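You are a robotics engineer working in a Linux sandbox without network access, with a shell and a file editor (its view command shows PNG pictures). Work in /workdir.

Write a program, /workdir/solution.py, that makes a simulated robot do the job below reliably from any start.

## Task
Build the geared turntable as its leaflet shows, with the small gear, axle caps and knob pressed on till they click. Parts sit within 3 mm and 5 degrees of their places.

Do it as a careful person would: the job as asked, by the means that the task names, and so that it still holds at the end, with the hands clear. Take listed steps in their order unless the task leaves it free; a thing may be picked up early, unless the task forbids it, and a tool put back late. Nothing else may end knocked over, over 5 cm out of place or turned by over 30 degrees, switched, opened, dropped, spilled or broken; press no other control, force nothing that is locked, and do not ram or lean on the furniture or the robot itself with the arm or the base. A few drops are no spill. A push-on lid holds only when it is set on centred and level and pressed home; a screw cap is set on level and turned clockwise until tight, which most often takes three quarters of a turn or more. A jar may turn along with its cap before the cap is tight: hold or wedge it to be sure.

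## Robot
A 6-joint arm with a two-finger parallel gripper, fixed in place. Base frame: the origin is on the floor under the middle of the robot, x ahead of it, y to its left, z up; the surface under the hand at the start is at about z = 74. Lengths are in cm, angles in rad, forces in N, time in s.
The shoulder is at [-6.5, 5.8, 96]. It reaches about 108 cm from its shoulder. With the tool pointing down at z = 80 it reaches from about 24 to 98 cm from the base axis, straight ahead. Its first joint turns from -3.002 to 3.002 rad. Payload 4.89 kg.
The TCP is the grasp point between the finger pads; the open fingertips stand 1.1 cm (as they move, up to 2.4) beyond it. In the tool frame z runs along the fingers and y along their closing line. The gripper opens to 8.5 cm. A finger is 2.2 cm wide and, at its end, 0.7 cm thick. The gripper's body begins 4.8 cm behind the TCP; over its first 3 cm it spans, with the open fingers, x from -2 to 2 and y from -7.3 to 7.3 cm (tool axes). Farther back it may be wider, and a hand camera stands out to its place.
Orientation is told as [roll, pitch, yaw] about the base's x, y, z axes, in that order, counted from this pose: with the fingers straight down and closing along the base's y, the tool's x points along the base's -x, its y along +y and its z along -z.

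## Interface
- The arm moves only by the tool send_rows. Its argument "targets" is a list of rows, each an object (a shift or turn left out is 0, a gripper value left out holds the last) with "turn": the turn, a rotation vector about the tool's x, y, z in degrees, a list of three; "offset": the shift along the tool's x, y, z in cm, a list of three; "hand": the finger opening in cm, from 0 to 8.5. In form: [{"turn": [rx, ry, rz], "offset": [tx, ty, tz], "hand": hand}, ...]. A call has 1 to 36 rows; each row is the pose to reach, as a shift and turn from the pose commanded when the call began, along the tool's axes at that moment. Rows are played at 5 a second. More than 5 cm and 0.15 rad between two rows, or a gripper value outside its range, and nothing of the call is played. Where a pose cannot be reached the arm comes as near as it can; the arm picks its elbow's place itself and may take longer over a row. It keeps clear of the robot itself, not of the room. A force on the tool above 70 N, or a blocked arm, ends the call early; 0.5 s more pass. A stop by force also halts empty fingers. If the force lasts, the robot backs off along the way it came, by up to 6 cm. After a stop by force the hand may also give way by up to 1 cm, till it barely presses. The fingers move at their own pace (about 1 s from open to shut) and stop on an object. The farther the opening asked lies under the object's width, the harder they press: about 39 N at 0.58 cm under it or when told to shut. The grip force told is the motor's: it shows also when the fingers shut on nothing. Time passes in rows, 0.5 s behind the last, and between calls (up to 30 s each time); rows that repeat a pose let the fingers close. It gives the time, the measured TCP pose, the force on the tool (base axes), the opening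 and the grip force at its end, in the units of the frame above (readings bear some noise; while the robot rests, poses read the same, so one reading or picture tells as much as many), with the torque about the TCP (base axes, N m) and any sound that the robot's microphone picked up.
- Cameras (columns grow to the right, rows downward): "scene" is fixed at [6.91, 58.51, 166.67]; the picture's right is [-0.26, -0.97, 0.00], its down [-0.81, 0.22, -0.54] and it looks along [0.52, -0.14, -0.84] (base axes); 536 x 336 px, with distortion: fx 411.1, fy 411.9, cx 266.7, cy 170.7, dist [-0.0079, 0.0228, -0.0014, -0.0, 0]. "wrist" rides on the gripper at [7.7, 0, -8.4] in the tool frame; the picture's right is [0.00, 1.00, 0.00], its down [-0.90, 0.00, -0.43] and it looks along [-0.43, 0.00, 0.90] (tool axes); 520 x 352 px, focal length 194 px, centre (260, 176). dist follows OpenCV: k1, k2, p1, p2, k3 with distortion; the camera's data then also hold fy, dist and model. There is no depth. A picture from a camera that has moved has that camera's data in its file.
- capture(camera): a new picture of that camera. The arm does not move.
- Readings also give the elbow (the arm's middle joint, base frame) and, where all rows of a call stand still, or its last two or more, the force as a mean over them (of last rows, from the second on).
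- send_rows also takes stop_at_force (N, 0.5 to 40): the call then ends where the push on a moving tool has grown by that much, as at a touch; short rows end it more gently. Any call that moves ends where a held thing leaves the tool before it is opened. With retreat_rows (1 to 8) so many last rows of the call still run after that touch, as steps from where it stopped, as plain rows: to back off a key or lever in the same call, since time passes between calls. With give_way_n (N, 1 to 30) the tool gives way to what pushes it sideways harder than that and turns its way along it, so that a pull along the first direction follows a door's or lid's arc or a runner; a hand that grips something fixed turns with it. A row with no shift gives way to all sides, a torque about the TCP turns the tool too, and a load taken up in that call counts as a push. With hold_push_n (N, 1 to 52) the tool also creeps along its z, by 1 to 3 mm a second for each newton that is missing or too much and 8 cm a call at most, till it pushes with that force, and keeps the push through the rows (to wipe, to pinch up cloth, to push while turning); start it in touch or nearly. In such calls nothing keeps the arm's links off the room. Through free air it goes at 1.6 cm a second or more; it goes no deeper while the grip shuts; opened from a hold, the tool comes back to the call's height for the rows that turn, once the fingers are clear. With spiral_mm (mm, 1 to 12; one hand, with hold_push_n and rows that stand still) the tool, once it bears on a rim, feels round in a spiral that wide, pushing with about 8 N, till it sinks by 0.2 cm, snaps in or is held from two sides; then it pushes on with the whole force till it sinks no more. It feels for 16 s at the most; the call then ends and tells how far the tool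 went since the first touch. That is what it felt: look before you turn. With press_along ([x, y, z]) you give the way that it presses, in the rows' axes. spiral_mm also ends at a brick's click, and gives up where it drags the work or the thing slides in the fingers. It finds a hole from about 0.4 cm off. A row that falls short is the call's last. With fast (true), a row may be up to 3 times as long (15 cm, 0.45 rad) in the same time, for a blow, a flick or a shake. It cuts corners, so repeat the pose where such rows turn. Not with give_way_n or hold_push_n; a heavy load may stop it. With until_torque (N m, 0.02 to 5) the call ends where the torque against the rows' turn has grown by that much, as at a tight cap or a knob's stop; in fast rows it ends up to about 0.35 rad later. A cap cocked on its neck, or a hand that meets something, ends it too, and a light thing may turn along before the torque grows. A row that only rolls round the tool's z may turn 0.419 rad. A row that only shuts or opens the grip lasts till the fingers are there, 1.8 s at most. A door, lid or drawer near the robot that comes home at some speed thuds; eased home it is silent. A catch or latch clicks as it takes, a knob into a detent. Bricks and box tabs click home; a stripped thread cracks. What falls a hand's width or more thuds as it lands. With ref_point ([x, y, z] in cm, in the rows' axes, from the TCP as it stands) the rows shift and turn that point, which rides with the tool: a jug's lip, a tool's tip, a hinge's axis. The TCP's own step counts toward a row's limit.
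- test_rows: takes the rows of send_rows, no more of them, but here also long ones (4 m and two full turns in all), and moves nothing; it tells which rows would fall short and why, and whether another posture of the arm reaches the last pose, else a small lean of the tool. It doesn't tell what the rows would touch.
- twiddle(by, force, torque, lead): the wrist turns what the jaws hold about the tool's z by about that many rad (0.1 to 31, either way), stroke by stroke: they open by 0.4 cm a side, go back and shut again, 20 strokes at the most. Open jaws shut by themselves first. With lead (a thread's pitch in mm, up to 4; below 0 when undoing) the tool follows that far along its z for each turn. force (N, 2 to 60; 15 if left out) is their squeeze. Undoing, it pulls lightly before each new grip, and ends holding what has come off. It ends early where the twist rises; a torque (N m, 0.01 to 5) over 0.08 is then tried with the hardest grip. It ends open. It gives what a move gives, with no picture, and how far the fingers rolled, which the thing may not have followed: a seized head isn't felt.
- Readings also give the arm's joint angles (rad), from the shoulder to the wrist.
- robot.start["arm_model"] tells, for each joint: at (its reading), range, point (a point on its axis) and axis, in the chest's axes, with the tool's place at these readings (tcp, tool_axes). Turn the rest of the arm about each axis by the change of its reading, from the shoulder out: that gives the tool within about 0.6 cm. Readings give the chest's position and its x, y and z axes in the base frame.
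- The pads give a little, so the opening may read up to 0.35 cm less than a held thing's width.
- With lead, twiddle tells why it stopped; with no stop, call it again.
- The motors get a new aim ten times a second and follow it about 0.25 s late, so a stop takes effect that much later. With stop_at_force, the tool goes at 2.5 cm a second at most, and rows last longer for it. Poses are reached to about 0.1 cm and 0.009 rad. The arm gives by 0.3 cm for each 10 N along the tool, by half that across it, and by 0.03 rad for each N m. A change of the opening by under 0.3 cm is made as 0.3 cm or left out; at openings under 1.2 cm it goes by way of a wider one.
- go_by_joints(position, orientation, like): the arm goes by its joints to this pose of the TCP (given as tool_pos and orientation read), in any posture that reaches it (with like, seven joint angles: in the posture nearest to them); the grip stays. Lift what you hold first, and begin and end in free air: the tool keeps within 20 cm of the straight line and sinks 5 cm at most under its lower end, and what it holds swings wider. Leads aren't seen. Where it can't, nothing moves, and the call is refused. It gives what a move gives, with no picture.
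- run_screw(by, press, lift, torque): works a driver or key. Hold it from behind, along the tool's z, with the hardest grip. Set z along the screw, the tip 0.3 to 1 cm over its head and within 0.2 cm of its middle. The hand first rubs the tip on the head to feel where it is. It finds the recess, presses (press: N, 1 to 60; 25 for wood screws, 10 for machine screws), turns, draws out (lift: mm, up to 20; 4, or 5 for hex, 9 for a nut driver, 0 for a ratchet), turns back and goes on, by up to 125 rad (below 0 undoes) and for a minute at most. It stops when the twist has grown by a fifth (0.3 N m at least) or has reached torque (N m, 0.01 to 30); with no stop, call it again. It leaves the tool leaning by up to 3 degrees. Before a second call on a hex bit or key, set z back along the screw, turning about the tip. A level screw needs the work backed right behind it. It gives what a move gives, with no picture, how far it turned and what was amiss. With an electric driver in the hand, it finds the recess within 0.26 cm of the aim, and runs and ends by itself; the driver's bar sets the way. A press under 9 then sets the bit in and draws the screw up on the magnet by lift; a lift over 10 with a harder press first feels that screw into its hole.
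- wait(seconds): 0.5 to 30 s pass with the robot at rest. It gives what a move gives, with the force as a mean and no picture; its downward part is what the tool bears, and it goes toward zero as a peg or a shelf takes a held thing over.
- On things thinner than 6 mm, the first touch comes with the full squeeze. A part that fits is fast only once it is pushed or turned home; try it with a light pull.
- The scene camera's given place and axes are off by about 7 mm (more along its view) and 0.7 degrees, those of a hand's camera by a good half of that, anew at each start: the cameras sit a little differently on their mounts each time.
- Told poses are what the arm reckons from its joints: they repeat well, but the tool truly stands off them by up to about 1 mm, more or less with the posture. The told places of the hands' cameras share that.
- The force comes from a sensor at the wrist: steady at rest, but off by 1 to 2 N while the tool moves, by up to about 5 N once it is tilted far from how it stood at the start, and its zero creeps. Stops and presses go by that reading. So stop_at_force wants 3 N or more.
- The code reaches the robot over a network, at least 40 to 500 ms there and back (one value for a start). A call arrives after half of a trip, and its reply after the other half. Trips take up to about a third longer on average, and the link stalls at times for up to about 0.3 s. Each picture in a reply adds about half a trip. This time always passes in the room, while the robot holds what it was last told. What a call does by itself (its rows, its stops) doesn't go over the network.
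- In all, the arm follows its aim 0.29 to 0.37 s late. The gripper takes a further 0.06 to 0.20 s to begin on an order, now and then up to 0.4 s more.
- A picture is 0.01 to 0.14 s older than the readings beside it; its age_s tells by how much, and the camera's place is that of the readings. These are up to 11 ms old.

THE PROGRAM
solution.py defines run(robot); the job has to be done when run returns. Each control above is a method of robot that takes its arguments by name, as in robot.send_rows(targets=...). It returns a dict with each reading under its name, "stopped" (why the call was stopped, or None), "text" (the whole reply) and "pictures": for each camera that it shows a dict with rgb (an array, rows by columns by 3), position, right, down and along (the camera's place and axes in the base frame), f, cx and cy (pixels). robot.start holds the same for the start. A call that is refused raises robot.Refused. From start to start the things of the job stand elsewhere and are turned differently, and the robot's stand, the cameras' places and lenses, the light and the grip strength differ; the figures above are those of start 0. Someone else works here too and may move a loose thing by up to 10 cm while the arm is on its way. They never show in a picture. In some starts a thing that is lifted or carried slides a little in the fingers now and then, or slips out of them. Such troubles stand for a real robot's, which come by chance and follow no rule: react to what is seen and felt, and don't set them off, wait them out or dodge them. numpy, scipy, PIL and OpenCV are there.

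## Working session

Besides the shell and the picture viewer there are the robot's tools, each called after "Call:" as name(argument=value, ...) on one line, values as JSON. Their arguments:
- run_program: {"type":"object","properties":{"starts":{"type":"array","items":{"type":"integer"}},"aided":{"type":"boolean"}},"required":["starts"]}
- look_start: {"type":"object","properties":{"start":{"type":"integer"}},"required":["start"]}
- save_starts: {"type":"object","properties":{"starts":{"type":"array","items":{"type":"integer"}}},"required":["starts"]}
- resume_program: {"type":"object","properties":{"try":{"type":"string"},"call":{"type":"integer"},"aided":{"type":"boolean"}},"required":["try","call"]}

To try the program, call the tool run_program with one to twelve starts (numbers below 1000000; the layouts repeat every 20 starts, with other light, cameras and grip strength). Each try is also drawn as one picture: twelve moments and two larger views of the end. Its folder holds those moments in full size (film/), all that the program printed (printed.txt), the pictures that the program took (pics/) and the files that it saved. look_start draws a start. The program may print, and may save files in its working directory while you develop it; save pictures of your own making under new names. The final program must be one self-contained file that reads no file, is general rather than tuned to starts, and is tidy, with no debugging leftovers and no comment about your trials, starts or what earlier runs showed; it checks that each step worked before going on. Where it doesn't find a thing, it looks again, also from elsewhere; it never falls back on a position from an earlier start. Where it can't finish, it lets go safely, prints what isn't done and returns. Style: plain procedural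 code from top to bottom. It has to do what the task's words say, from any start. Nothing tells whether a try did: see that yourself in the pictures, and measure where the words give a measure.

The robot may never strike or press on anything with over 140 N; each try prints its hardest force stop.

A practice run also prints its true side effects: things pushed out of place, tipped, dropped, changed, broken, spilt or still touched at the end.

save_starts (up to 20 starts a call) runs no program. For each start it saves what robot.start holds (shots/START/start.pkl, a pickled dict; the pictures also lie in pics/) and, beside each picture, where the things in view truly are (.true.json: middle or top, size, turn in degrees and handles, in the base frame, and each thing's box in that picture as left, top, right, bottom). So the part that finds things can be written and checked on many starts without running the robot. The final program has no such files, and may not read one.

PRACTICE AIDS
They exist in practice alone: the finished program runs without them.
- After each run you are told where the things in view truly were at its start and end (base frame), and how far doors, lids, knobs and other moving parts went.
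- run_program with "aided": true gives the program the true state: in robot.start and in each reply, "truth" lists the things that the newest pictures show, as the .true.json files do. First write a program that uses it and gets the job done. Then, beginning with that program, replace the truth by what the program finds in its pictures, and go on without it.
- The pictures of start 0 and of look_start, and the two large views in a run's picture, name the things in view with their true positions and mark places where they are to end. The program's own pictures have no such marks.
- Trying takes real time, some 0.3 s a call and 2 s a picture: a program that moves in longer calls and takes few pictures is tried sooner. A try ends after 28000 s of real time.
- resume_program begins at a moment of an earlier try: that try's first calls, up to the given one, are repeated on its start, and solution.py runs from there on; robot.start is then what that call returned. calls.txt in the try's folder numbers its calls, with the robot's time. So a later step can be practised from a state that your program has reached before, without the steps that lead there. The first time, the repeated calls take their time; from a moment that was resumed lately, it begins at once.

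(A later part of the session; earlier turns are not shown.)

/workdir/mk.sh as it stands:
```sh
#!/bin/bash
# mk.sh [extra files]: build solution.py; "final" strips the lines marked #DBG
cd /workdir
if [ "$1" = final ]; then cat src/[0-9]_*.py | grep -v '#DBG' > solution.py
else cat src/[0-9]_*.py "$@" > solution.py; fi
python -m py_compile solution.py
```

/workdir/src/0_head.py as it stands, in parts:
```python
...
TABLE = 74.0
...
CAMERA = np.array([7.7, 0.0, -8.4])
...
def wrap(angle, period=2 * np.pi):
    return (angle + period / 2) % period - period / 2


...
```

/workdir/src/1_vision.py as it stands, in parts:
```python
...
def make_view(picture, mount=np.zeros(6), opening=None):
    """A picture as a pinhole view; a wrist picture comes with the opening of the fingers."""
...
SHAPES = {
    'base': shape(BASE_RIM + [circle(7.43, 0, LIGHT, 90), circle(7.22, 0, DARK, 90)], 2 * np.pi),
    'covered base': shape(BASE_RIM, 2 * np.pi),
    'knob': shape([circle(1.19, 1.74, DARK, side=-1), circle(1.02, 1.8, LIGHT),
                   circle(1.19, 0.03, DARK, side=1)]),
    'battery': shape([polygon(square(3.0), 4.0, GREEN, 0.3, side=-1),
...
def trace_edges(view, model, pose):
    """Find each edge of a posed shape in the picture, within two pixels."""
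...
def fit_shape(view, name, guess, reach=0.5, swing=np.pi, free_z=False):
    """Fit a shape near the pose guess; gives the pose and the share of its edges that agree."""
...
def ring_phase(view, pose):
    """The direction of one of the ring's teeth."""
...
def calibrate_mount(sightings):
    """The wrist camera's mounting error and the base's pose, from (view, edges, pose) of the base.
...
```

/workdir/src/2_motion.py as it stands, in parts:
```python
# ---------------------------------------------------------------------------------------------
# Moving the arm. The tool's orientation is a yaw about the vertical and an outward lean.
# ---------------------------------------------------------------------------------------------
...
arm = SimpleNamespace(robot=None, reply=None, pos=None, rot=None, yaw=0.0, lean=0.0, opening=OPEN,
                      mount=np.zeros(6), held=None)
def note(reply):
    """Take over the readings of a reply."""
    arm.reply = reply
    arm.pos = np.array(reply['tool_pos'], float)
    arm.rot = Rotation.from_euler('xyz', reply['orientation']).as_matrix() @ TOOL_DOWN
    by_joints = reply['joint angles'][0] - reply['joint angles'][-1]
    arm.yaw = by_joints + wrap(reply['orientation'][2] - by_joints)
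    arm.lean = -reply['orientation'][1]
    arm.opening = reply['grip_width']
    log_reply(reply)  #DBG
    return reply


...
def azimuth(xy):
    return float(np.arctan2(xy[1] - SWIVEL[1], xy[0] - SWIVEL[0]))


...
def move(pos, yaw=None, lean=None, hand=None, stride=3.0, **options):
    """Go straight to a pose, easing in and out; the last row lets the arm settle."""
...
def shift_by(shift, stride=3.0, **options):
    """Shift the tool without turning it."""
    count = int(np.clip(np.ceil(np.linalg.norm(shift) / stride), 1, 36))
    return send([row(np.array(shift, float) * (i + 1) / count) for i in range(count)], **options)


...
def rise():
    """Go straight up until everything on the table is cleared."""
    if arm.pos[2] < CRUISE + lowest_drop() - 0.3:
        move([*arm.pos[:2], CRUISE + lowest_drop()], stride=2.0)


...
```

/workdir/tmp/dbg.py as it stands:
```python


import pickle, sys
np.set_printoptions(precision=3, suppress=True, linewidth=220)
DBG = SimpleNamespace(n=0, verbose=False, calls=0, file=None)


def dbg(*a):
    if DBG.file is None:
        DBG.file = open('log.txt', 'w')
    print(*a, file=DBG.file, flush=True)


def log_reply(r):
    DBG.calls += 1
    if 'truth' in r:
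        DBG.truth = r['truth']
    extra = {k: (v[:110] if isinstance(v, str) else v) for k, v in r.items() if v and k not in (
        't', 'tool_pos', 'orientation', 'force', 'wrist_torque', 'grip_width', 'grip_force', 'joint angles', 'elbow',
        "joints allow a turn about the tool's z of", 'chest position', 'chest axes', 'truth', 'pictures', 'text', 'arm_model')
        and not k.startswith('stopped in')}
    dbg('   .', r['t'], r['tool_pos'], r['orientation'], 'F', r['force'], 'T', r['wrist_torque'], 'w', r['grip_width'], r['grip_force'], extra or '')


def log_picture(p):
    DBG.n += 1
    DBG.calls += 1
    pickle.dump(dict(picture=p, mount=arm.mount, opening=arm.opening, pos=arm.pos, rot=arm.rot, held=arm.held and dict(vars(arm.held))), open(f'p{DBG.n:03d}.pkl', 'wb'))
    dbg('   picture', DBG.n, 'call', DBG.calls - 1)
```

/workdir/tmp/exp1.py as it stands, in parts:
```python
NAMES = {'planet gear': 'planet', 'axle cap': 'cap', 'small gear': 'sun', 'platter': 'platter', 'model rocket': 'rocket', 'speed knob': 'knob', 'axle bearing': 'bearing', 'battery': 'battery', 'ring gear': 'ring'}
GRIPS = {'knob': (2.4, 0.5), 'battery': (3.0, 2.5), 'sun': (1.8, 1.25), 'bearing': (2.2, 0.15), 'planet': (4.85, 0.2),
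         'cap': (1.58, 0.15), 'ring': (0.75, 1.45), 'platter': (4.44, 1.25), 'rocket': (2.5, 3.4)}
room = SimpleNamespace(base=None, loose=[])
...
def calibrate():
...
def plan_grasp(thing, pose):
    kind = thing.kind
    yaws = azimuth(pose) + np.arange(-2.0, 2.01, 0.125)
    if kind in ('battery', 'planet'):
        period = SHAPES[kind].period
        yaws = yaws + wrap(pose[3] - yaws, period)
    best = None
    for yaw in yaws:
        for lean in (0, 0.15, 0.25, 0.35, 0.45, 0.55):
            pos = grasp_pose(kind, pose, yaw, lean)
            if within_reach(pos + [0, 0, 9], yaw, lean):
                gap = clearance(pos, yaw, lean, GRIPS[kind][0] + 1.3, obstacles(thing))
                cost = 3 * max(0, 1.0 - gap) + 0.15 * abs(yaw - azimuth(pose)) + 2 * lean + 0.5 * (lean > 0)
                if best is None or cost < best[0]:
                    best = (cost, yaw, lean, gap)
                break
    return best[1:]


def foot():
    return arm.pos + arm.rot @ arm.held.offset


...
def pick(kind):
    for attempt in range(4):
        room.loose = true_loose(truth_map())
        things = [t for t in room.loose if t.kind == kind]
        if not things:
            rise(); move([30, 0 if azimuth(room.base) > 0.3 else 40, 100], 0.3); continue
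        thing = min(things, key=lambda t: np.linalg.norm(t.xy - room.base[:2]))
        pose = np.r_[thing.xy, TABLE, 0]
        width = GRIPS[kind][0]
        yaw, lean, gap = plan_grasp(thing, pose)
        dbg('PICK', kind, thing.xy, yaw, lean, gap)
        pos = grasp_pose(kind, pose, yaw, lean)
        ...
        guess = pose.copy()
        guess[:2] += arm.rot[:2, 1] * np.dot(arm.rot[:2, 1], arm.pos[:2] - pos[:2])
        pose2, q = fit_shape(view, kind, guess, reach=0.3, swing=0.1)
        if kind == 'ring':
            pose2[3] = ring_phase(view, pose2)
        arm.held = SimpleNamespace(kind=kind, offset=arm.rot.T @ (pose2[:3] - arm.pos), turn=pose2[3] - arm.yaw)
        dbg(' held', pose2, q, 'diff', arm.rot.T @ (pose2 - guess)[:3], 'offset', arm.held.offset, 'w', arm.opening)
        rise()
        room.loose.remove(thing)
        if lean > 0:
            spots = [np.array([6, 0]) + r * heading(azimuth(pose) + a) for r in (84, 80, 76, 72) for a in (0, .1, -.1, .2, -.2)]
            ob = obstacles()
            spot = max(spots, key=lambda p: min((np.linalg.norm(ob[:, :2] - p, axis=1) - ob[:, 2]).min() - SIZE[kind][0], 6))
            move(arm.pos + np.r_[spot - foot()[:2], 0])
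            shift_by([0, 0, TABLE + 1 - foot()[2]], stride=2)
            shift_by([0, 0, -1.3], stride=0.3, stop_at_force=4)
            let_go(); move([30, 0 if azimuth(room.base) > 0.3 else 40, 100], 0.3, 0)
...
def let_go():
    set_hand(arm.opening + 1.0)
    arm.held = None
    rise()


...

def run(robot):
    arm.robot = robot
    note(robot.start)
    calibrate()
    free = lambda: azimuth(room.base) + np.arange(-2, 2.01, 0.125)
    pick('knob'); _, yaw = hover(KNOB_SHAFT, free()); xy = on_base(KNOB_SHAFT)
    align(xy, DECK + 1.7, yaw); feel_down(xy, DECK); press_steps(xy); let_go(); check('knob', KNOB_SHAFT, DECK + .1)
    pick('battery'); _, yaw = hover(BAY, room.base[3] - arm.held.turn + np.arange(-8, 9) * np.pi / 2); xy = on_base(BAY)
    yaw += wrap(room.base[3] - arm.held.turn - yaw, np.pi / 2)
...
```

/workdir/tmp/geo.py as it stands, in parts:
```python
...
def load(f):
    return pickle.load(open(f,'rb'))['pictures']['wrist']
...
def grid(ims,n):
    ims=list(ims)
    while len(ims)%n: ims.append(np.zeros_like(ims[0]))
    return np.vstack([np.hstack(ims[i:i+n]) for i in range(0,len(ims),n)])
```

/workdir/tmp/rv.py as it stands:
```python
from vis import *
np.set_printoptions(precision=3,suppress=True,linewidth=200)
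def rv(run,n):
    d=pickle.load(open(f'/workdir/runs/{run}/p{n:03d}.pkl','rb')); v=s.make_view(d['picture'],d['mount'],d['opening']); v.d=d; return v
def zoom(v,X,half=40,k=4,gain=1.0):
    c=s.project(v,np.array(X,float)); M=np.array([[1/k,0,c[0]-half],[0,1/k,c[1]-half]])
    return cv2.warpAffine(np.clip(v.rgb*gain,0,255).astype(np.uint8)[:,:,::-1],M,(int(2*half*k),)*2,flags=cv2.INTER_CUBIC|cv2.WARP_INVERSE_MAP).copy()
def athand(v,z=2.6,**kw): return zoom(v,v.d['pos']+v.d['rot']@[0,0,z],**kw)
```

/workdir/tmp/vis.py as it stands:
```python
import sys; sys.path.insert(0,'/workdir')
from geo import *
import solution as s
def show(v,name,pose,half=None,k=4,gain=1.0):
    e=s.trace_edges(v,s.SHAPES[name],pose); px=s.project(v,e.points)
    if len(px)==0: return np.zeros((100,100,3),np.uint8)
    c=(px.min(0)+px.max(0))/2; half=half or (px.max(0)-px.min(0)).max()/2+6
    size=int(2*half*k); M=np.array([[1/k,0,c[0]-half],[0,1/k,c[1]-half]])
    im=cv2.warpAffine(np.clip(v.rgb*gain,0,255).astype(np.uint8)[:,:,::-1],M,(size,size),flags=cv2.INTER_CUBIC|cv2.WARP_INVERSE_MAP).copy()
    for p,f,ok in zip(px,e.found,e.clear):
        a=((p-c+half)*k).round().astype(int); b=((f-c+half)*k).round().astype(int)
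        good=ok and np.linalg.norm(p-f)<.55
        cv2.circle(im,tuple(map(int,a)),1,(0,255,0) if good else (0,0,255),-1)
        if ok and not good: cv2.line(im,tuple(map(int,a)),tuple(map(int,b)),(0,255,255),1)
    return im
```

View /workdir/tmp/a.png

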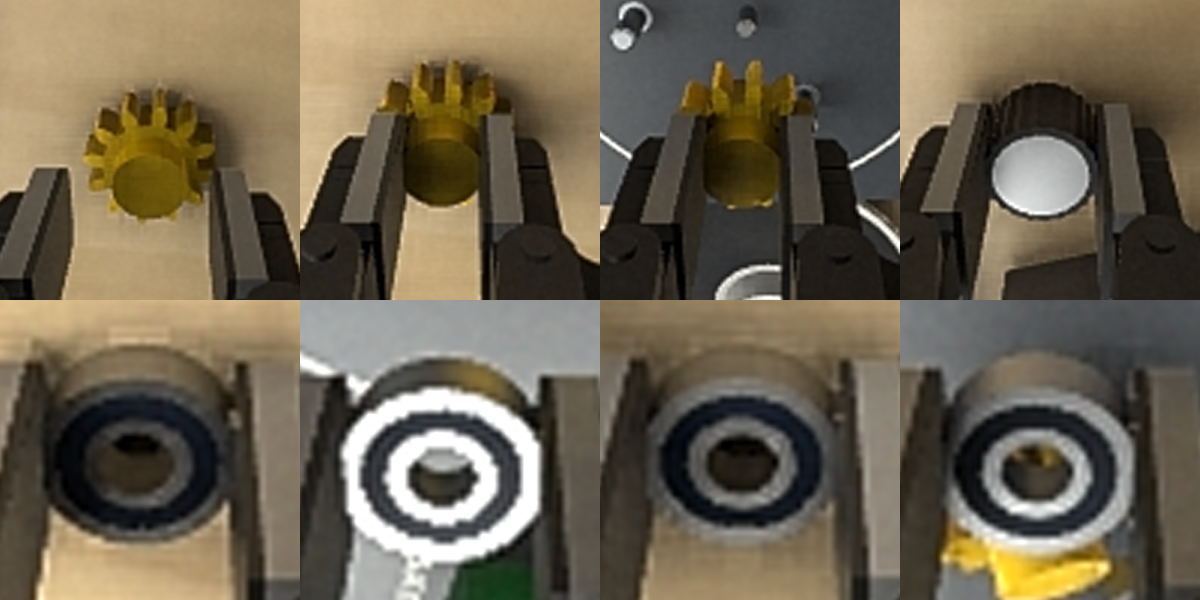

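```bash
cd /workdir/tmp; sed -n '/PICK sun/,/FELT/p' ../runs/008_start2/log.txt | cut -c1-150; sed -n '/PICK knob/,/CHECK/p' ../runs/008_start2/log.txt | tail -13| cut -c1-190; cat > t4.py <<'E'
from rv import *
R='008_start2'
v=rv(R,22); a=show(v,'sun',np.array([91.243,9.028,74,-.047]),half=30,k=10,gain=1.5)
v=rv(R,23); b=show(v,'sun',np.array([91.243,8.88,74,-.047]),half=30,k=10,gain=1.5)
cv2.imwrite('a.png',grid([a,b],2))
E
python t4.py && echo ok
```

```text
PICK sun [91.2  9.2] 0.10756444752982854 0 2.4831271319648653
   . 128.0 [91.18, 9.29, 86.16] [-0.002, 0.002, 0.106] F [0.0, -0.4, 0.1] T [0.06, -0.02, -0.03] w 3.08 0.1 
   picture 21 call 70
 far [91.215  9.016 74.    -0.048] 0.8832116788321168
   . 130.3 [91.21, 9.0, 79.33] [0.0, 0.002, 0.106] F [0.0, 0.7, 0.6] T [-0.1, 0.0, -0.02] w 3.08 0.1 
   picture 22 call 72
 near [91.243  9.028 74.    -0.047] 0.5206611570247934 (array([91.007,  9.019, 74.413, -0.047]), 0.55)
   . 132.0 [91.25, 8.96, 79.33] [0.0, 0.002, 0.106] F [-0.3, 0.7, -0.3] T [-0.09, -0.06, 0.0] w 3.08 0.1 
   . 133.7 [91.22, 9.09, 77.64] [0.0, 0.002, 0.106] F [0.0, 0.6, 0.5] T [-0.07, 0.01, -0.02] w 3.11 0.1 
   . 135.4 [91.23, 9.11, 77.75] [0.005, -0.004, 0.107] F [-0.2, 1.0, 2.6] T [-0.13, -0.03, -0.01] w 1.76 38.6 {'mean force': [-0.03, 0.62, 1.69]}
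   picture 23 call 76
 held [90.946  8.808 74.    -0.143] 0.3103448275862069 diff [ 0.318 -0.27  -0.003] offset [ 0.329 -0.288  3.747] w 1.76
   . 138.0 [91.27, 9.04, 87.39] [-0.002, 0.002, 0.106] F [-0.3, 0.7, -0.3] T [-0.11, -0.06, -0.03] w 1.76 38.5 
   . 140.7 [71.9, -3.87, 87.39] [0.004, -0.007, -0.054] F [0.1, 0.5, 0.2] T [-0.06, 0.02, -0.01] w 1.76 38.5 
   picture 24 call 79
 in hand [ 0.217  0.164 -0.001] 0.09072055085516215 0.36666666666666664
 base [-0.018 -0.029 -0.016 -0.002] 0.8924302788844621
   . 142.9 [71.8, -3.87, 83.77] [-0.005, 0.0, -0.071] F [0.0, 0.7, 0.3] T [-0.07, -0.01, 0.0] w 1.76 39.1 
 align [-0.013 -0.026  2.424] -0.008496778461565185
   . 144.2 [71.78, -3.87, 83.22] [-0.002, 0.009, -0.063] F [-0.2, 0.6, 0.1] T [-0.09, -0.03, 0.0] w 1.76 38.9 
 align [-0.063 -0.015  1.876] -0.0004967784615650672
   . 145.5 [71.78, -3.86, 82.9] [0.003, -0.004, -0.063] F [0.2, 1.0, 0.0] T [-0.16, 0.03, -0.01] w 1.76 38.7 
 align [-0.014  0.01   1.551] -0.0004967784615650672
   . 147.2 [71.8, -3.86, 82.72] [0.003, -0.004, -0.063] F [0.2, 0.5, 0.3] T [-0.09, 0.0, -0.02] w 1.76 38.5 {'stopped': 'stopped in row 5: the force o
 FELT [0.006 0.01  1.371] True None
   . 81.4 [66.73, -15.67, 81.67] [-0.002, 0.0, -0.312] F [-3.5, 1.8, 13.8] T [0.01, 0.09, -0.02] w 2.39 38.6 {'mean force': [-3.22, 1.68, 12.85]}
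 PUSH 13 [ 0.002 -0.002  1.22 ] None
   . 83.5 [66.73, -15.67, 81.66] [-0.002, 0.0, -0.312] F [-4.3, 2.1, 16.1] T [0.02, 0.07, -0.03] w 2.39 39.0 {'mean force': [-3.84, 1.98, 15.72]}
 PUSH 16 [ 0.002 -0.002  1.21 ] None
   . 85.6 [66.74, -15.67, 81.64] [-0.002, 0.0, -0.312] F [-3.8, 2.2, 18.3] T [0.05, 0.16, -0.03] w 2.39 38.9 {'mean force': [-4.27, 2.24, 18.23]}
 PUSH 19 [ 0.012 -0.002  1.19 ] None
   . 87.7 [66.72, -15.71, 80.49] [0.004, -0.005, -0.314] F [-4.2, 2.0, 15.1] T [-0.09, -0.01, -0.03] w 2.39 39.0 {'mean force': [-3.46, 1.67, 13.43], 'heard': 'snap'}
 PUSH 22 [ 0.011 -0.03   0.039] snap
   . 90.1 [66.72, -15.7, 80.49] [0.009, -0.007, -0.314] F [-0.3, 0.1, 0.8] T [-0.02, -0.06, -0.01] w 3.37 0.1 {'mean force': [-0.09, 0.17, 0.9]}
   . 91.8 [66.82, -15.69, 85.59] [-0.005, 0.002, -0.314] F [-0.5, 0.5, -0.6] T [-0.06, -0.07, -0.03] w 3.37 0.2 
   . 93.3 [71.36, -17.3, 86.25] [0.002, 0.002, -0.314] F [-0.1, 0.9, 0.0] T [-0.14, -0.02, -0.03] w 3.37 0.0 
   picture 15 call 45
 CHECK knob [-0.043  0.005  0.1    0.   ] 0.8194444444444444 [-0.013 -0.018 -0.133  0.   ]
ok
```

View /workdir/tmp/a.png

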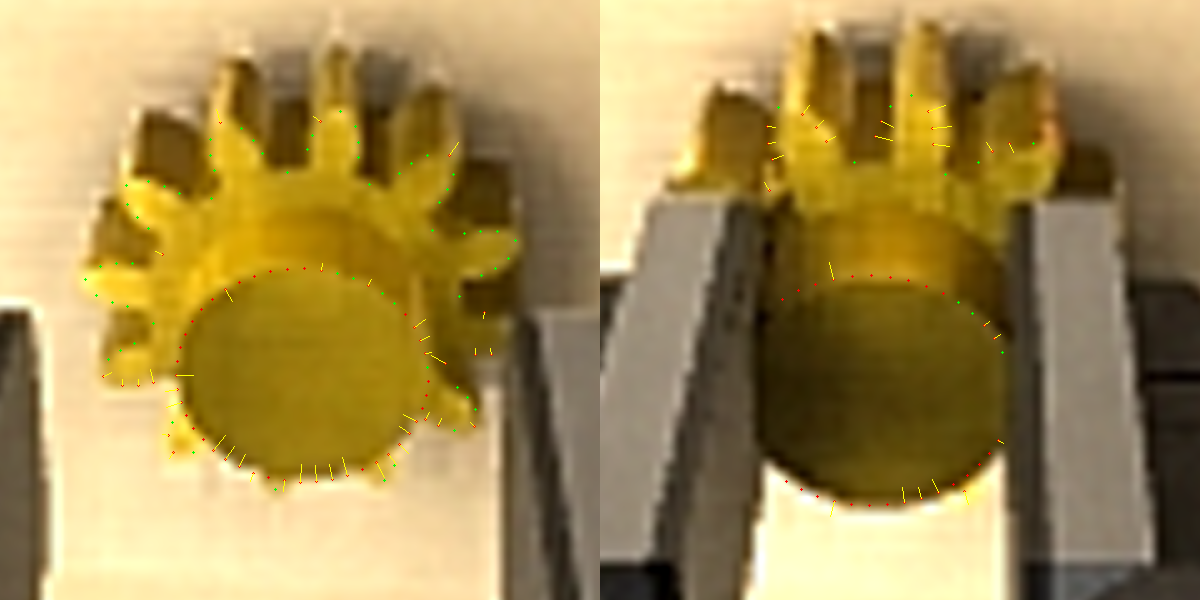

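```bash
cd /workdir; python - <<'E'
s=open('tmp/exp1.py').read()
s=s.replace("room.loose.remove(thing)","room.loose = [t for t in room.loose if t is not thing]")
s=s.replace("'sun': (1.8, 1.25)","'sun': (3.3, 0.2)").replace("if kind in ('battery', 'planet'):\n        period = SHAPES[kind].period\n        yaws = yaws + wrap(pose[3] - yaws, period)","if kind in ('battery', 'planet', 'sun'):\n        period = SHAPES[kind].period\n        yaws = yaws + wrap(pose[3] + (period / 2 if kind == 'sun' else 0) - yaws, period)")
s=s.replace("        rise()\n        room.loose =","        in_hand('grasp'); rise(); in_hand('rise')\n        room.loose =")
i=s.index("def run(robot)")
open('tmp/exp1lib.py','w').write(s[:i]+'''
def in_hand(tag):
    r = arm.robot.capture(camera='wrist'); log_picture(r['pictures']['wrist'])
    T = [t for t in r['truth'] if NAMES.get(t['name']) == arm.held.kind]
    if not T: return dbg('  IH', tag, 'not seen')
    t = min(T, key=lambda t: np.linalg.norm(t['centre'] - foot()))
    dbg('  IH', tag, DBG.n, (arm.rot.T @ (t['centre'] - arm.pos)).round(2), 'tilt', t['tilt'], 'yaw', round(np.degrees(wrap(np.radians(t['yaw']) - arm.yaw))), 'w', arm.opening, arm.reply['stopped'] or '', arm.reply.get('heard') or '')

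''')
open('tmp/exp1run.py','w').write(s[i:])
E
sed -i 's/^YELLOW = .*/YELLOW = np.array([0.3, 0.25, -0.9])/' src/1_vision.py
cat > tmp/exp3.py <<'E'
def run(robot):
    arm.robot = robot
    note(robot.start)
    calibrate()
    for kind in ('bearing', 'sun', 'cap', 'planet', 'knob', 'battery', 'ring', 'platter', 'rocket'):
        pick(kind)
        home = arm.pos.copy(); yaw = arm.yaw
        for k in range(2):
            move([*room.base[:2], home[2]], yaw + 0.5); in_hand('out')
            move(home, yaw); in_hand('back')
        shift_by([0, 0, TABLE + 1 - foot()[2]], stride=2); in_hand('down')
        shift_by([0, 0, -1.4], stride=0.3, stop_at_force=4); in_hand('touch')
        let_go(); move([30, 0 if azimuth(room.base) > 0.3 else 40, 100], 0.3, 0)
E
./mk.sh tmp/dbg.py tmp/exp1lib.py tmp/exp3.py && echo built
```

```text
built
```

Call:
run_program(starts=[2], aided=true)

```text
start 2: the program ran to its end; ended at 406 s after 253 calls; force stops 0; side effects: none; picture: runs/010_start2/film.png
truly, at the start (base frame, cm): turntable base middle [68.3, 1.5, 76.8], turned -91.0 degrees; battery middle [51.7, -8.1, 76.0], turned 86.0 degrees; axle bearing middle [76.2, 22.5, 74.3], turned 128.0 degrees; planet gear middle [76.8, 30.5, 74.5], turned 28.0 degrees; axle bearing middle [88.0, 30.2, 74.3], turned -179.0 degrees; planet gear middle [80.4, 43.6, 74.5], turned 42.0 degrees; axle bearing middle [66.6, 35.0, 74.3], turned 64.0 degrees; planet gear middle [50.3, 20.0, 74.5], turned -86.0 degrees; ring gear middle [66.3, -28.9, 75.5], turned -80.0 degrees; platter middle [87.9, -4.1, 75.3], turned 15.0 degrees; model rocket middle [88.6, 23.9, 78.2], turned -84.0 degrees; axle cap middle [64.3, 27.3, 74.5], turned 57.0 degrees;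 axle cap middle [57.3, 20.3, 74.5], turned -91.0 degrees; axle cap middle [53.1, 9.2, 74.5], turned -137.0 degrees; small gear middle [91.2, 9.2, 75.0], turned -63.0 degrees; speed knob middle [59.4, -16.3, 74.9], turned 166.0 degrees
truly, at the end (base frame, cm): turntable base middle [68.3, 1.5, 76.8], turned -91.0 degrees; battery middle [51.7, -8.3, 76.0], turned 85.0 degrees; axle bearing middle [76.1, 22.3, 74.3], turned 127.0 degrees; planet gear middle [76.8, 30.5, 74.5], turned 28.0 degrees; axle bearing middle [88.0, 30.2, 74.3], turned -179.0 degrees; planet gear middle [80.4, 43.6, 74.5], turned 42.0 degrees; axle bearing middle [66.6, 35.0, 74.3], turned 64.0 degrees; planet gear middle [50.2, 19.9, 74.5], turned -86.0 degrees; ring gear middle [66.3, -29.0, 75.5], turned -80.0 degrees; platter middle [87.9, -4.1, 75.3], turned 15.0 degrees; model rocket middle [88.6, 23.8, 78.3], turned -85.0 degrees; axle cap middle [64.3, 27.3, 74.5], turned 57.0 degrees; axle cap middle [57.3, 20.3, 74.5], turned -91.0 degrees; axle cap middle [53.1, 9.1, 74.5], turned -137.0 degrees; small gear middle [91.2, 9.2, 75.0], turned -62.0 degrees; speed knob middle [59.6, -16.6, 74.9], turned 174.0 degrees
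```

```bash
cd /workdir; grep "IH\|PICK\|held" runs/010_start2/log.txt | cut -c1-150
```

```text
PICK bearing [76.2 22.5] 0.3101680607879859 0 2.0609075625964426
 held [76.205 22.263 74.     0.   ] 0.8974358974358975 diff [ 0.006 -0.142  0.001] offset [ 0.066 -0.132  2.551] w 2.16
  IH grasp 9 [ 0.03 -0.    2.15] tilt 0 yaw 109 w 2.16  
  IH rise 10 [0.04 0.04 2.22] tilt 0 yaw 110 w 2.16  
  IH out 11 [0.02 0.02 2.21] tilt 0 yaw 110 w 2.16  
  IH back 12 [ 0.12 -0.07  2.23] tilt 0 yaw 109 w 2.16  
  IH out 13 [0.07 0.03 2.16] tilt 0 yaw 110 w 2.16  
  IH back 14 [ 0.   -0.02  2.14] tilt 1 yaw 109 w 2.16  
  IH down 15 [ 0.04 -0.03  2.17] tilt 1 yaw 109 w 2.16  
  IH touch 16 [ 0.03 -0.03  2.12] tilt 0 yaw 109 w 2.16 stopped in row 5: the force on the tool changed by as much as was asked; the commanded pose no
PICK sun [91.2  9.2] 0.2617993877991494 0 1.8849696186348037
 held [91.32   8.903 74.    -0.058] 0.4807692307692308 diff [-0.021 -0.169  0.001] offset [-0.044 -0.156  2.531] w 3.31
  IH grasp 20 [-0.04 -0.06  1.43] tilt 0 yaw -76 w 3.31  
  IH rise 21 [-0.08  0.01  1.47] tilt 1 yaw -76 w 3.31  
  IH out 22 [-0.04 -0.01  1.45] tilt 1 yaw -76 w 3.31  
  IH back 23 [ 0.01 -0.04  1.49] tilt 0 yaw -76 w 3.31  
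  IH out 24 [-0.07 -0.01  1.43] tilt 0 yaw -76 w 3.31  
  IH back 25 [-0.07 -0.05  1.46] tilt 1 yaw -76 w 3.31  
  IH down 26 [-0.01  0.03  1.46] tilt 1 yaw -76 w 3.31  
  IH touch 27 [0.   0.01 1.46] tilt 0 yaw -76 w 3.31 stopped in row 5: the force on the tool changed by as much as was asked; the commanded pose now l
PICK cap [53.1  9.2] 0.1929002897616481 0 4.1428991892880065
 held [53.139  8.939 74.     0.   ] 0.5416666666666666 diff [-0.015 -0.132  0.   ] offset [-0.042 -0.132  2.59 ] w 1.57
  IH grasp 31 [-0.03  0.03  2.09] tilt 0 yaw -148 w 1.57  
  IH rise 32 [-0.03  0.02  2.05] tilt 0 yaw -148 w 1.57  
  IH out 33 [-0.09  0.01  2.12] tilt 0 yaw -147 w 1.57  
  IH back 34 [-0.04  0.04  2.08] tilt 0 yaw -148 w 1.57  
  IH out 35 [-0.04  0.01  2.08] tilt 0 yaw -148 w 1.57  
  IH back 36 [-0.05 -0.01  2.1 ] tilt 0 yaw -148 w 1.57  
  IH down 37 [0.02 0.09 2.1 ] tilt 0 yaw -148 w 1.57  
  IH touch 38 [-0.04  0.04  2.12] tilt 0 yaw -148 w 1.57 stopped in row 5: the force on the tool changed by as much as was asked; the commanded pose n
PICK planet [50.3 20. ] 0.3490658503988659 0 4.327410171283884
 held [50.3   19.741 74.     0.071] 0.5862068965517241 diff [ 0.034 -0.121 -0.   ] offset [ 0.054 -0.121  2.33 ] w 4.84
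  IH grasp 42 [-0.01  0.02  1.73] tilt 0 yaw -111 w 4.84  
  IH rise 43 [-0.02  0.02  1.83] tilt 0 yaw -111 w 4.84  
  IH out 44 [-0.01  0.02  1.85] tilt 0 yaw -110 w 4.84  
  IH back 45 [-0.   -0.03  1.72] tilt 0 yaw -110 w 4.84  
  IH out 46 [-0.    0.02  1.79] tilt 0 yaw -110 w 4.84  
  IH back 47 [-0.03 -0.07  1.83] tilt 0 yaw -110 w 4.84  
  IH down 48 [-0.01  0.02  1.76] tilt 0 yaw -110 w 4.84  
  IH touch 49 [0.02 0.03 1.74] tilt 0 yaw -110 w 4.84 stopped in row 5: the force on the tool changed by as much as was asked; the commanded pose now 
PICK knob [ 59.4 -16.3] -0.29626032589717355 0 1.3860828637036058
 held [ 59.403 -16.633  74.      0.   ] 0.9827586206896551 diff [-0.018 -0.15   0.001] offset [ 0.045 -0.135  2.881] w 2.39
  IH grasp 53 [ 0.09 -0.01  1.98] tilt 0 yaw -176 w 2.39  
  IH rise 54 [0.12 0.04 1.93] tilt 1 yaw -176 w 2.39  
  IH out 55 [0.16 0.02 1.96] tilt 0 yaw -176 w 2.39  
  IH back 56 [ 0.08 -0.01  1.96] tilt 0 yaw -175 w 2.39  
  IH out 57 [ 0.17 -0.03  1.95] tilt 1 yaw -175 w 2.39  
  IH back 58 [-0.28  0.05  3.  ] tilt 2 yaw -168 w 2.36  
  IH down 59 [-0.22  0.04  2.93] tilt 2 yaw -168 w 2.36  
  IH touch 60 [-0.24  0.03  2.93] tilt 2 yaw -168 w 2.36 stopped in row 2: the force on the tool changed by as much as was asked; the commanded pose n
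PICK battery [51.7 -8.1] 0.0 0 5.6718629206351325
 held [51.634 -8.413 74.    -0.09 ] 0.7592592592592593 diff [ 0.012 -0.138  0.   ] offset [ 0.078 -0.128  4.89 ] w 3.01
  IH grasp 64 [ 0.11 -0.02  2.89] tilt 0 yaw 90 w 3.01  
  IH rise 65 [ 0.12 -0.04  2.9 ] tilt 0 yaw 90 w 3.01  
  IH out 66 [ 0.09 -0.07  2.95] tilt 0 yaw 90 w 3.01  
  IH back 67 [0.1  0.04 2.87] tilt 0 yaw 90 w 3.01  
  IH out 68 [ 0.12 -0.04  2.97] tilt 0 yaw 90 w 3.01  
  IH back 69 [0.12 0.02 2.94] tilt 0 yaw 90 w 3.01  
  IH down 70 [0.16 0.02 2.94] tilt 0 yaw 90 w 3.01  
  IH touch 71 [0.08 0.05 2.92] tilt 0 yaw 90 w 3.01 stopped in row 5: the force on the tool changed by as much as was asked; the commanded pose now li
PICK ring [ 66.3 -28.9] -0.44692675945800137 0 5.780000000000015
 held [ 66.351 -29.132  74.      0.046] 0.44537815126050423 diff [-0.023 -0.015 -0.   ] offset [-0.103 -6.845  3.92 ] w 0.85
  IH grasp 75 [ 0.01 -6.75  2.42] tilt 0 yaw -54 w 0.85  
  IH rise 76 [ 0.03 -6.77  2.4 ] tilt 0 yaw -54 w 0.85  
  IH out 77 [ 0.01 -6.79  2.39] tilt 0 yaw -54 w 0.85  
  IH back 78 [ 0.05 -6.78  2.44] tilt 0 yaw -54 w 0.85  
  IH out 79 [-0.01 -6.81  2.49] tilt 0 yaw -54 w 0.85  
  IH back 80 [ 0.07 -6.71  2.4 ] tilt 0 yaw -54 w 0.85  
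  IH down 81 [ 0.04 -6.74  2.42] tilt 0 yaw -54 w 0.85  
  IH touch 82 [ 0.07 -6.72  2.43] tilt 0 yaw -54 w 0.85 stopped in row 5: the force on the tool changed by as much as was asked; the commanded pose no
PICK platter [87.9 -4.1] -0.05001929335294963 0 4.576814539090982
 held [87.926 -4.36  74.     0.   ] 0.9711538461538461 diff [-0.041 -0.197  0.001] offset [-0.049 -0.179  3.481] w 4.28
  IH grasp 86 [-0.02 -0.03  2.18] tilt 0 yaw 18 w 4.28  
  IH rise 87 [ 0.04 -0.05  2.22] tilt 0 yaw 18 w 4.28  
  IH out 88 [0.02 0.04 2.16] tilt 0 yaw 17 w 4.28  
  IH back 89 [-0.03 -0.04  2.15] tilt 0 yaw 18 w 4.28  
  IH out 90 [-0.06  0.01  2.15] tilt 0 yaw 18 w 4.28  
  IH back 91 [ 0.02 -0.06  2.13] tilt 0 yaw 18 w 4.28  
  IH down 92 [ 0.07 -0.06  2.24] tilt 0 yaw 18 w 4.28  
  IH touch 93 [0.04 0.01 2.19] tilt 0 yaw 18 w 4.28 stopped in row 5: the force on the tool changed by as much as was asked; the commanded pose now li
PICK rocket [88.6 23.9] 0.2816542790092029 0 2.805000000000007
 held [88.537 23.589 74.     0.   ] 0.30612244897959184 diff [ 0.049 -0.104  0.001] offset [ 0.034 -0.093  5.771] w 2.45
  IH grasp 97 [-0.03 -0.01  1.47] tilt 0 yaw -101 w 2.45  
  IH rise 98 [-0.08 -0.03  1.52] tilt 0 yaw -101 w 2.45  
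  IH out 99 [-0.02 -0.01  1.48] tilt 0 yaw -101 w 2.45  
  IH back 100 [-0.04 -0.03  1.51] tilt 0 yaw -101 w 2.45  
  IH out 101 [-0.07  0.04  1.47] tilt 0 yaw -101 w 2.45  
  IH back 102 [-0.06 -0.02  1.51] tilt 0 yaw -101 w 2.45  
  IH down 103 [-0.04 -0.07  1.51] tilt 0 yaw -101 w 2.45  
  IH touch 104 [-0.   -0.04  1.48] tilt 0 yaw -101 w 2.39 stopped in row 5: the force on the tool changed by as much as was asked; the commanded pose 
```

```bash
cd /workdir/tmp
cat > t_ih.py <<'E'
from rv import *
R='010_start2'; ims=[]
for n0 in (9,20,31,42,53,64,75,86,97):
    out=[]
    for n in range(n0,n0+8):
        v=rv(R,n); h=v.d['held']; k=h['kind']; yaw=np.arctan2(-v.d['rot'][1,0],-v.d['rot'][0,0])
        g=np.r_[v.d['pos']+v.d['rot']@h['offset'],yaw+h['turn']]
        f,q=s.fit_shape(v,k,g,reach=.5,swing=.15); d=v.d['rot'].T@(f-g)[:3]
        dy=f[3]-g[3] if k!='ring' else s.wrap(s.ring_phase(v,f)-g[3],2*np.pi/48)
        out.append('%5.2f %5.2f %4.1f q%.2f'%(d[0],d[1],np.degrees(dy),q))
        if n==n0+2 and k not in('bearing','knob','platter'): ims.append(cv2.resize(show(v,k,f,k=8 if k!='ring' else 3,gain=1.3),(420,420),interpolation=cv2.INTER_AREA))
    print(k,' | '.join(out[:6]))
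cv2.imwrite('a.png',grid(ims,3))
E
python t_ih.py
```

```text
bearing -0.00 -0.00  0.0 q0.90 |  0.01  0.04  0.0 q0.56 |  0.08  0.04  0.0 q0.96 |  0.02 -0.03  0.0 q0.54 |  0.05  0.08  0.0 q0.96 |  0.03 -0.03  0.0 q0.55
sun -0.01 -0.02  0.6 q0.44 |  0.00 -0.01  0.5 q0.45 |  0.11  0.03 -0.1 q0.38 | -0.00  0.00 -0.3 q0.45 |  0.12 -0.00  1.4 q0.38 |  0.04 -0.02 -0.2 q0.43
cap -0.02 -0.00  0.0 q0.50 |  0.05  0.01  0.0 q0.78 |  0.11  0.01  0.0 q0.96 |  0.04 -0.01  0.0 q0.74 |  0.11  0.01  0.0 q0.87 |  0.04 -0.01  0.0 q0.83
planet -0.00  0.00  0.1 q0.61 | -0.01 -0.04 -0.5 q0.54 |  0.04  0.05  0.2 q0.73 | -0.04 -0.05 -0.8 q0.57 |  0.04  0.08  0.1 q0.77 | -0.02 -0.05 -0.5 q0.55
knob -0.00 -0.00  0.0 q0.98 | -0.00 -0.01  0.0 q0.95 |  0.08 -0.02  0.0 q0.84 |  0.01 -0.01  0.0 q0.95 |  0.10 -0.04  0.0 q0.86 |  0.47  0.03  0.0 q0.51
battery  0.00  0.00  0.1 q0.74 | -0.04 -0.03  0.0 q0.81 |  0.06  0.00  0.0 q0.91 | -0.02  0.00 -0.1 q0.78 |  0.08 -0.01  0.3 q0.87 |  0.03 -0.03  0.1 q0.81
ring  0.00  0.02  0.0 q0.43 |  0.03 -0.13 -0.6 q0.41 |  0.18 -0.12 -0.1 q0.26 |  0.03 -0.08 -0.6 q0.42 |  0.08 -0.06 -0.4 q0.39 |  0.02 -0.05 -0.6 q0.38
platter -0.00 -0.01  0.0 q0.96 |  0.04  0.03  0.0 q1.00 |  0.12  0.06  0.0 q0.97 |  0.05  0.04  0.0 q0.98 |  0.08  0.09  0.0 q0.98 |  0.02  0.02  0.0 q0.99
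rocket  0.01 -0.00  0.0 q0.38 | -0.01 -0.04  0.0 q0.40 | -0.07  0.02  0.0 q0.49 | -0.10 -0.03  0.0 q0.43 | -0.00  0.05  0.0 q0.30 |  0.03 -0.08  0.0 q0.31
```

View /workdir/tmp/a.png

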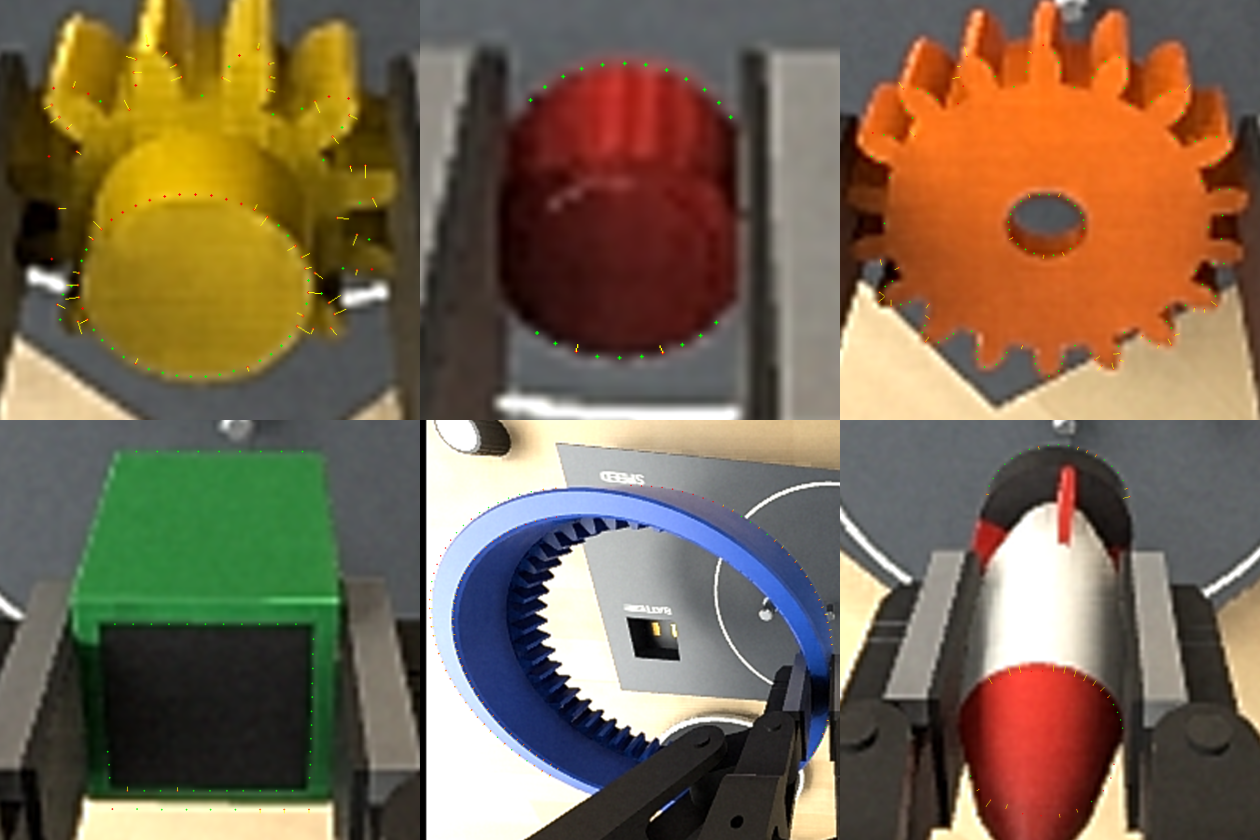

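```bash
cd /workdir/tmp; cat > t4.py <<'E'
from rv import *
from scipy.spatial.transform import Rotation as Ro
R='010_start2'
for n in list(range(9,17))+list(range(53,59)):
    v=rv(R,n); d=v.d
    print(n,d['rot'].T@(v.told_origin-d['pos']),Ro.from_matrix(d['rot'].T@v.told_axes).as_euler('xyz'),d['picture']['age_s'])
E
python t4.py; grep -B2 "IH out 11\|IH back 12" ../runs/010_start2/log.txt | cut -c1-150
```

```text
9 [ 7.732 -0.124 -8.434] [-0.444  0.001  1.571] 0.041
10 [ 7.748 -0.074 -8.471] [-0.443 -0.001  1.57 ] 0.05
11 [ 7.803 -0.067 -8.439] [-0.444 -0.     1.573] 0.048
12 [ 7.759 -0.152 -8.45 ] [-0.444 -0.     1.571] 0.022
13 [ 7.77  -0.044 -8.425] [-0.444  0.001  1.573] 0.036
14 [ 7.765 -0.145 -8.431] [-0.445  0.     1.572] 0.044
15 [ 7.746 -0.12  -8.461] [-0.445 -0.     1.572] 0.02
16 [ 7.74  -0.132 -8.451] [-0.445  0.     1.572] 0.032
53 [ 7.677 -0.116 -8.436] [-0.444 -0.001  1.57 ] 0.03
54 [ 7.684 -0.116 -8.427] [-0.445 -0.001  1.57 ] 0.02
55 [ 7.759 -0.129 -8.471] [-0.444 -0.     1.571] 0.021
56 [ 7.675 -0.133 -8.444] [-0.444  0.     1.571] 0.026
57 [ 7.765 -0.135 -8.429] [-0.445  0.     1.572] 0.024
58 [ 7.665 -0.111 -8.42 ] [-0.445 -0.     1.571] 0.032
   . 41.7 [68.42, 4.9, 86.31] [-0.002, -0.005, 0.807] F [0.3, 0.4, 0.3] T [-0.05, 0.06, -0.02] w 2.16 38.8 
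   picture 11 call 24
  IH out 11 [0.02 0.02 2.21] tilt 0 yaw 110 w 2.16  
   . 44.6 [76.09, 22.4, 86.13] [0.0, 0.0, 0.307] F [0.1, 0.6, 0.2] T [-0.07, -0.01, -0.01] w 2.16 38.9 
   picture 12 call 26
  IH back 12 [ 0.12 -0.07  2.23] tilt 0 yaw 109 w 2.16  
```

```bash
cd /workdir
python - <<'E'
import pickle,numpy as np
from scipy.spatial.transform import Rotation as Ro
o=[]
for n in range(20):
    s=pickle.load(open(f'shots/{n}/start.pkl','rb')); p=s['pictures']['wrist']
    R=Ro.from_euler('xyz',s['orientation']).as_matrix()@np.diag([-1,1,-1.])
    o.append(np.r_[R.T@(p['position']-np.array(s['tool_pos'])),R.T@p['along'],p['f']])
o=np.array(o); print(o.min(0).round(3),o.max(0).round(3))
s=open('src/2_motion.py').read()
s=s.replace("""['wrist']
    log_picture""","""['wrist']
    picture['position'] = arm.pos + arm.rot @ CAMERA
    log_picture""")
open('src/2_motion.py','w').write(s)
s=open('tmp/exp1lib.py').read().replace("6.83","6.78").replace("'ring': (0.75","'ring': (0.85")
open('tmp/exp1lib.py','w').write(s)
E
cat > tmp/t5.py <<'E'
from rv import *
# recalibrate run 010 in the tool-derived frame and store it in its pickles
R='010_start2'
import glob
fs=sorted(glob.glob(f'/workdir/runs/{R}/p[0-9]*.pkl'))
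base=np.array([68.36,5.0,s.DECK,np.radians(-91)]); S=[]
for f in fs[:5]:
    d=pickle.load(open(f,'rb')); d['picture']['position']=d['pos']+d['rot']@s.CAMERA
    v=s.make_view(d['picture'],np.zeros(6),d['opening']); p,q=s.fit_shape(v,'base',base,reach=2,swing=.05,free_z=True); S.append((v,s.trace_edges(v,s.SHAPES['base'],p),p))
m,b,w=s.calibrate_mount(S); print(m,b,w)
for f in fs:
    d=pickle.load(open(f,'rb')); d['picture']['position']=d['pos']+d['rot']@s.CAMERA; d['mount']=m; pickle.dump(d,open(f,'wb'))
for k,ns,xy in (('ring',(73,74,75),(66.3,-28.9)),('rocket',(95,96,97),(88.6,23.9)),('sun',(18,19,20),(91.2,9.2))):
    ims=[]
    for n in ns:
        v=rv(R,n); f,q=s.fit_shape(v,k,[*xy,74,0],reach=.5); print(k,n,f,q)
        ims.append(cv2.resize(show(v,k,f,k=8 if k!='ring' else 3,gain=1.3),(500,500),interpolation=cv2.INTER_AREA))
    cv2.imwrite(f'/workdir/tmp/{k}.png',grid(ims,3))
cv2.imwrite('/workdir/tmp/a.png',np.vstack([cv2.imread(f'/workdir/tmp/{k}.png') for k in('ring','rocket')]))
E
./mk.sh tmp/dbg.py; cd tmp; python t5.py; python t_ih.py | cut -c1-150; python t5.py >/dev/null
```

```text
[ 7.504e+00 -1.730e-01 -8.470e+00 -4.310e-01 -2.000e-03  9.020e-01
  1.941e+02] [ 7.853e+00  1.680e-01 -8.415e+00 -4.290e-01  1.000e-03  9.030e-01
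  1.941e+02]
[ 0.567  0.177 -0.023 -0.007  0.    -0.003] [68.381  4.992 77.6   -1.601] 0.19733523880690582
ring 73 [ 66.371 -28.949  74.      0.   ] 0.37857142857142856
ring 74 [ 66.317 -28.991  74.      0.   ] 0.4830508474576271
ring 75 [ 66.315 -28.982  74.      0.   ] 0.5294117647058824
rocket 95 [88.585 23.826 74.     0.   ] 0.5535714285714286
rocket 96 [88.572 23.685 74.     0.   ] 0.30612244897959184
rocket 97 [88.555 23.688 74.     0.   ] 0.3877551020408163
sun 18 [91.285  9.165 74.    -0.053] 0.4409448818897638
sun 19 [91.298  9.025 74.    -0.062] 0.4807692307692308
sun 20 [91.308  9.018 74.    -0.059] 0.4230769230769231
bearing -0.03  0.11  0.0 q0.92 | -0.01  0.10  0.0 q0.54 | -0.01  0.09  0.0 q0.96 | -0.02  0.11  0.0 q0.56 | -0.02  0.11  0.0 q0.96 | -0.03  0.10  0.0 
sun -0.01  0.12 -0.3 q0.45 | -0.00  0.11  0.1 q0.50 |  0.02  0.06 -1.3 q0.35 | -0.01  0.11  0.0 q0.41 |  0.02  0.05  0.8 q0.36 | -0.00  0.11 -0.1 q0.4
cap -0.04  0.08  0.0 q0.50 | -0.01  0.10  0.0 q0.83 |  0.04  0.10  0.0 q1.00 |  0.02  0.13  0.0 q0.70 |  0.03  0.10  0.0 q0.78 | -0.01  0.09  0.0 q0.8
planet -0.03  0.09 -0.0 q0.57 | -0.04  0.06 -0.8 q0.54 | -0.05  0.11  0.1 q0.71 | -0.07  0.05 -0.9 q0.57 | -0.05  0.09  0.0 q0.77 | -0.06  0.07 -0.4 q
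knob  0.03  0.10  0.0 q0.98 |  0.01  0.09  0.0 q0.95 |  0.06  0.09  0.0 q0.84 |  0.05  0.11  0.0 q0.95 |  0.04  0.09  0.0 q0.88 |  0.51  0.12  0.0 q0.
battery  0.02  0.10 -0.1 q0.74 |  0.00  0.10 -0.1 q0.81 |  0.03  0.10 -0.0 q0.89 |  0.01  0.09 -0.1 q0.80 |  0.01  0.10  0.1 q0.83 |  0.02  0.06 -0.0 
ring  0.10  0.12  0.0 q0.44 |  0.10 -0.08 -0.6 q0.53 |  0.15 -0.05 -0.5 q0.43 |  0.09  0.09 -0.7 q0.40 |  0.09  0.07 -0.6 q0.44 |  0.09  0.07 -0.7 q0.
platter  0.03  0.13  0.0 q1.00 |  0.03  0.16  0.0 q0.93 |  0.05  0.16  0.0 q0.98 |  0.04  0.17  0.0 q0.91 |  0.03  0.16  0.0 q0.98 |  0.04  0.16  0.0 
rocket -0.04  0.08  0.0 q0.33 | -0.06  0.07  0.0 q0.42 | -0.02  0.08  0.0 q0.31 |  0.03  0.05  0.0 q0.33 | -0.05  0.09  0.0 q0.32 | -0.17  0.09  0.0 q
```

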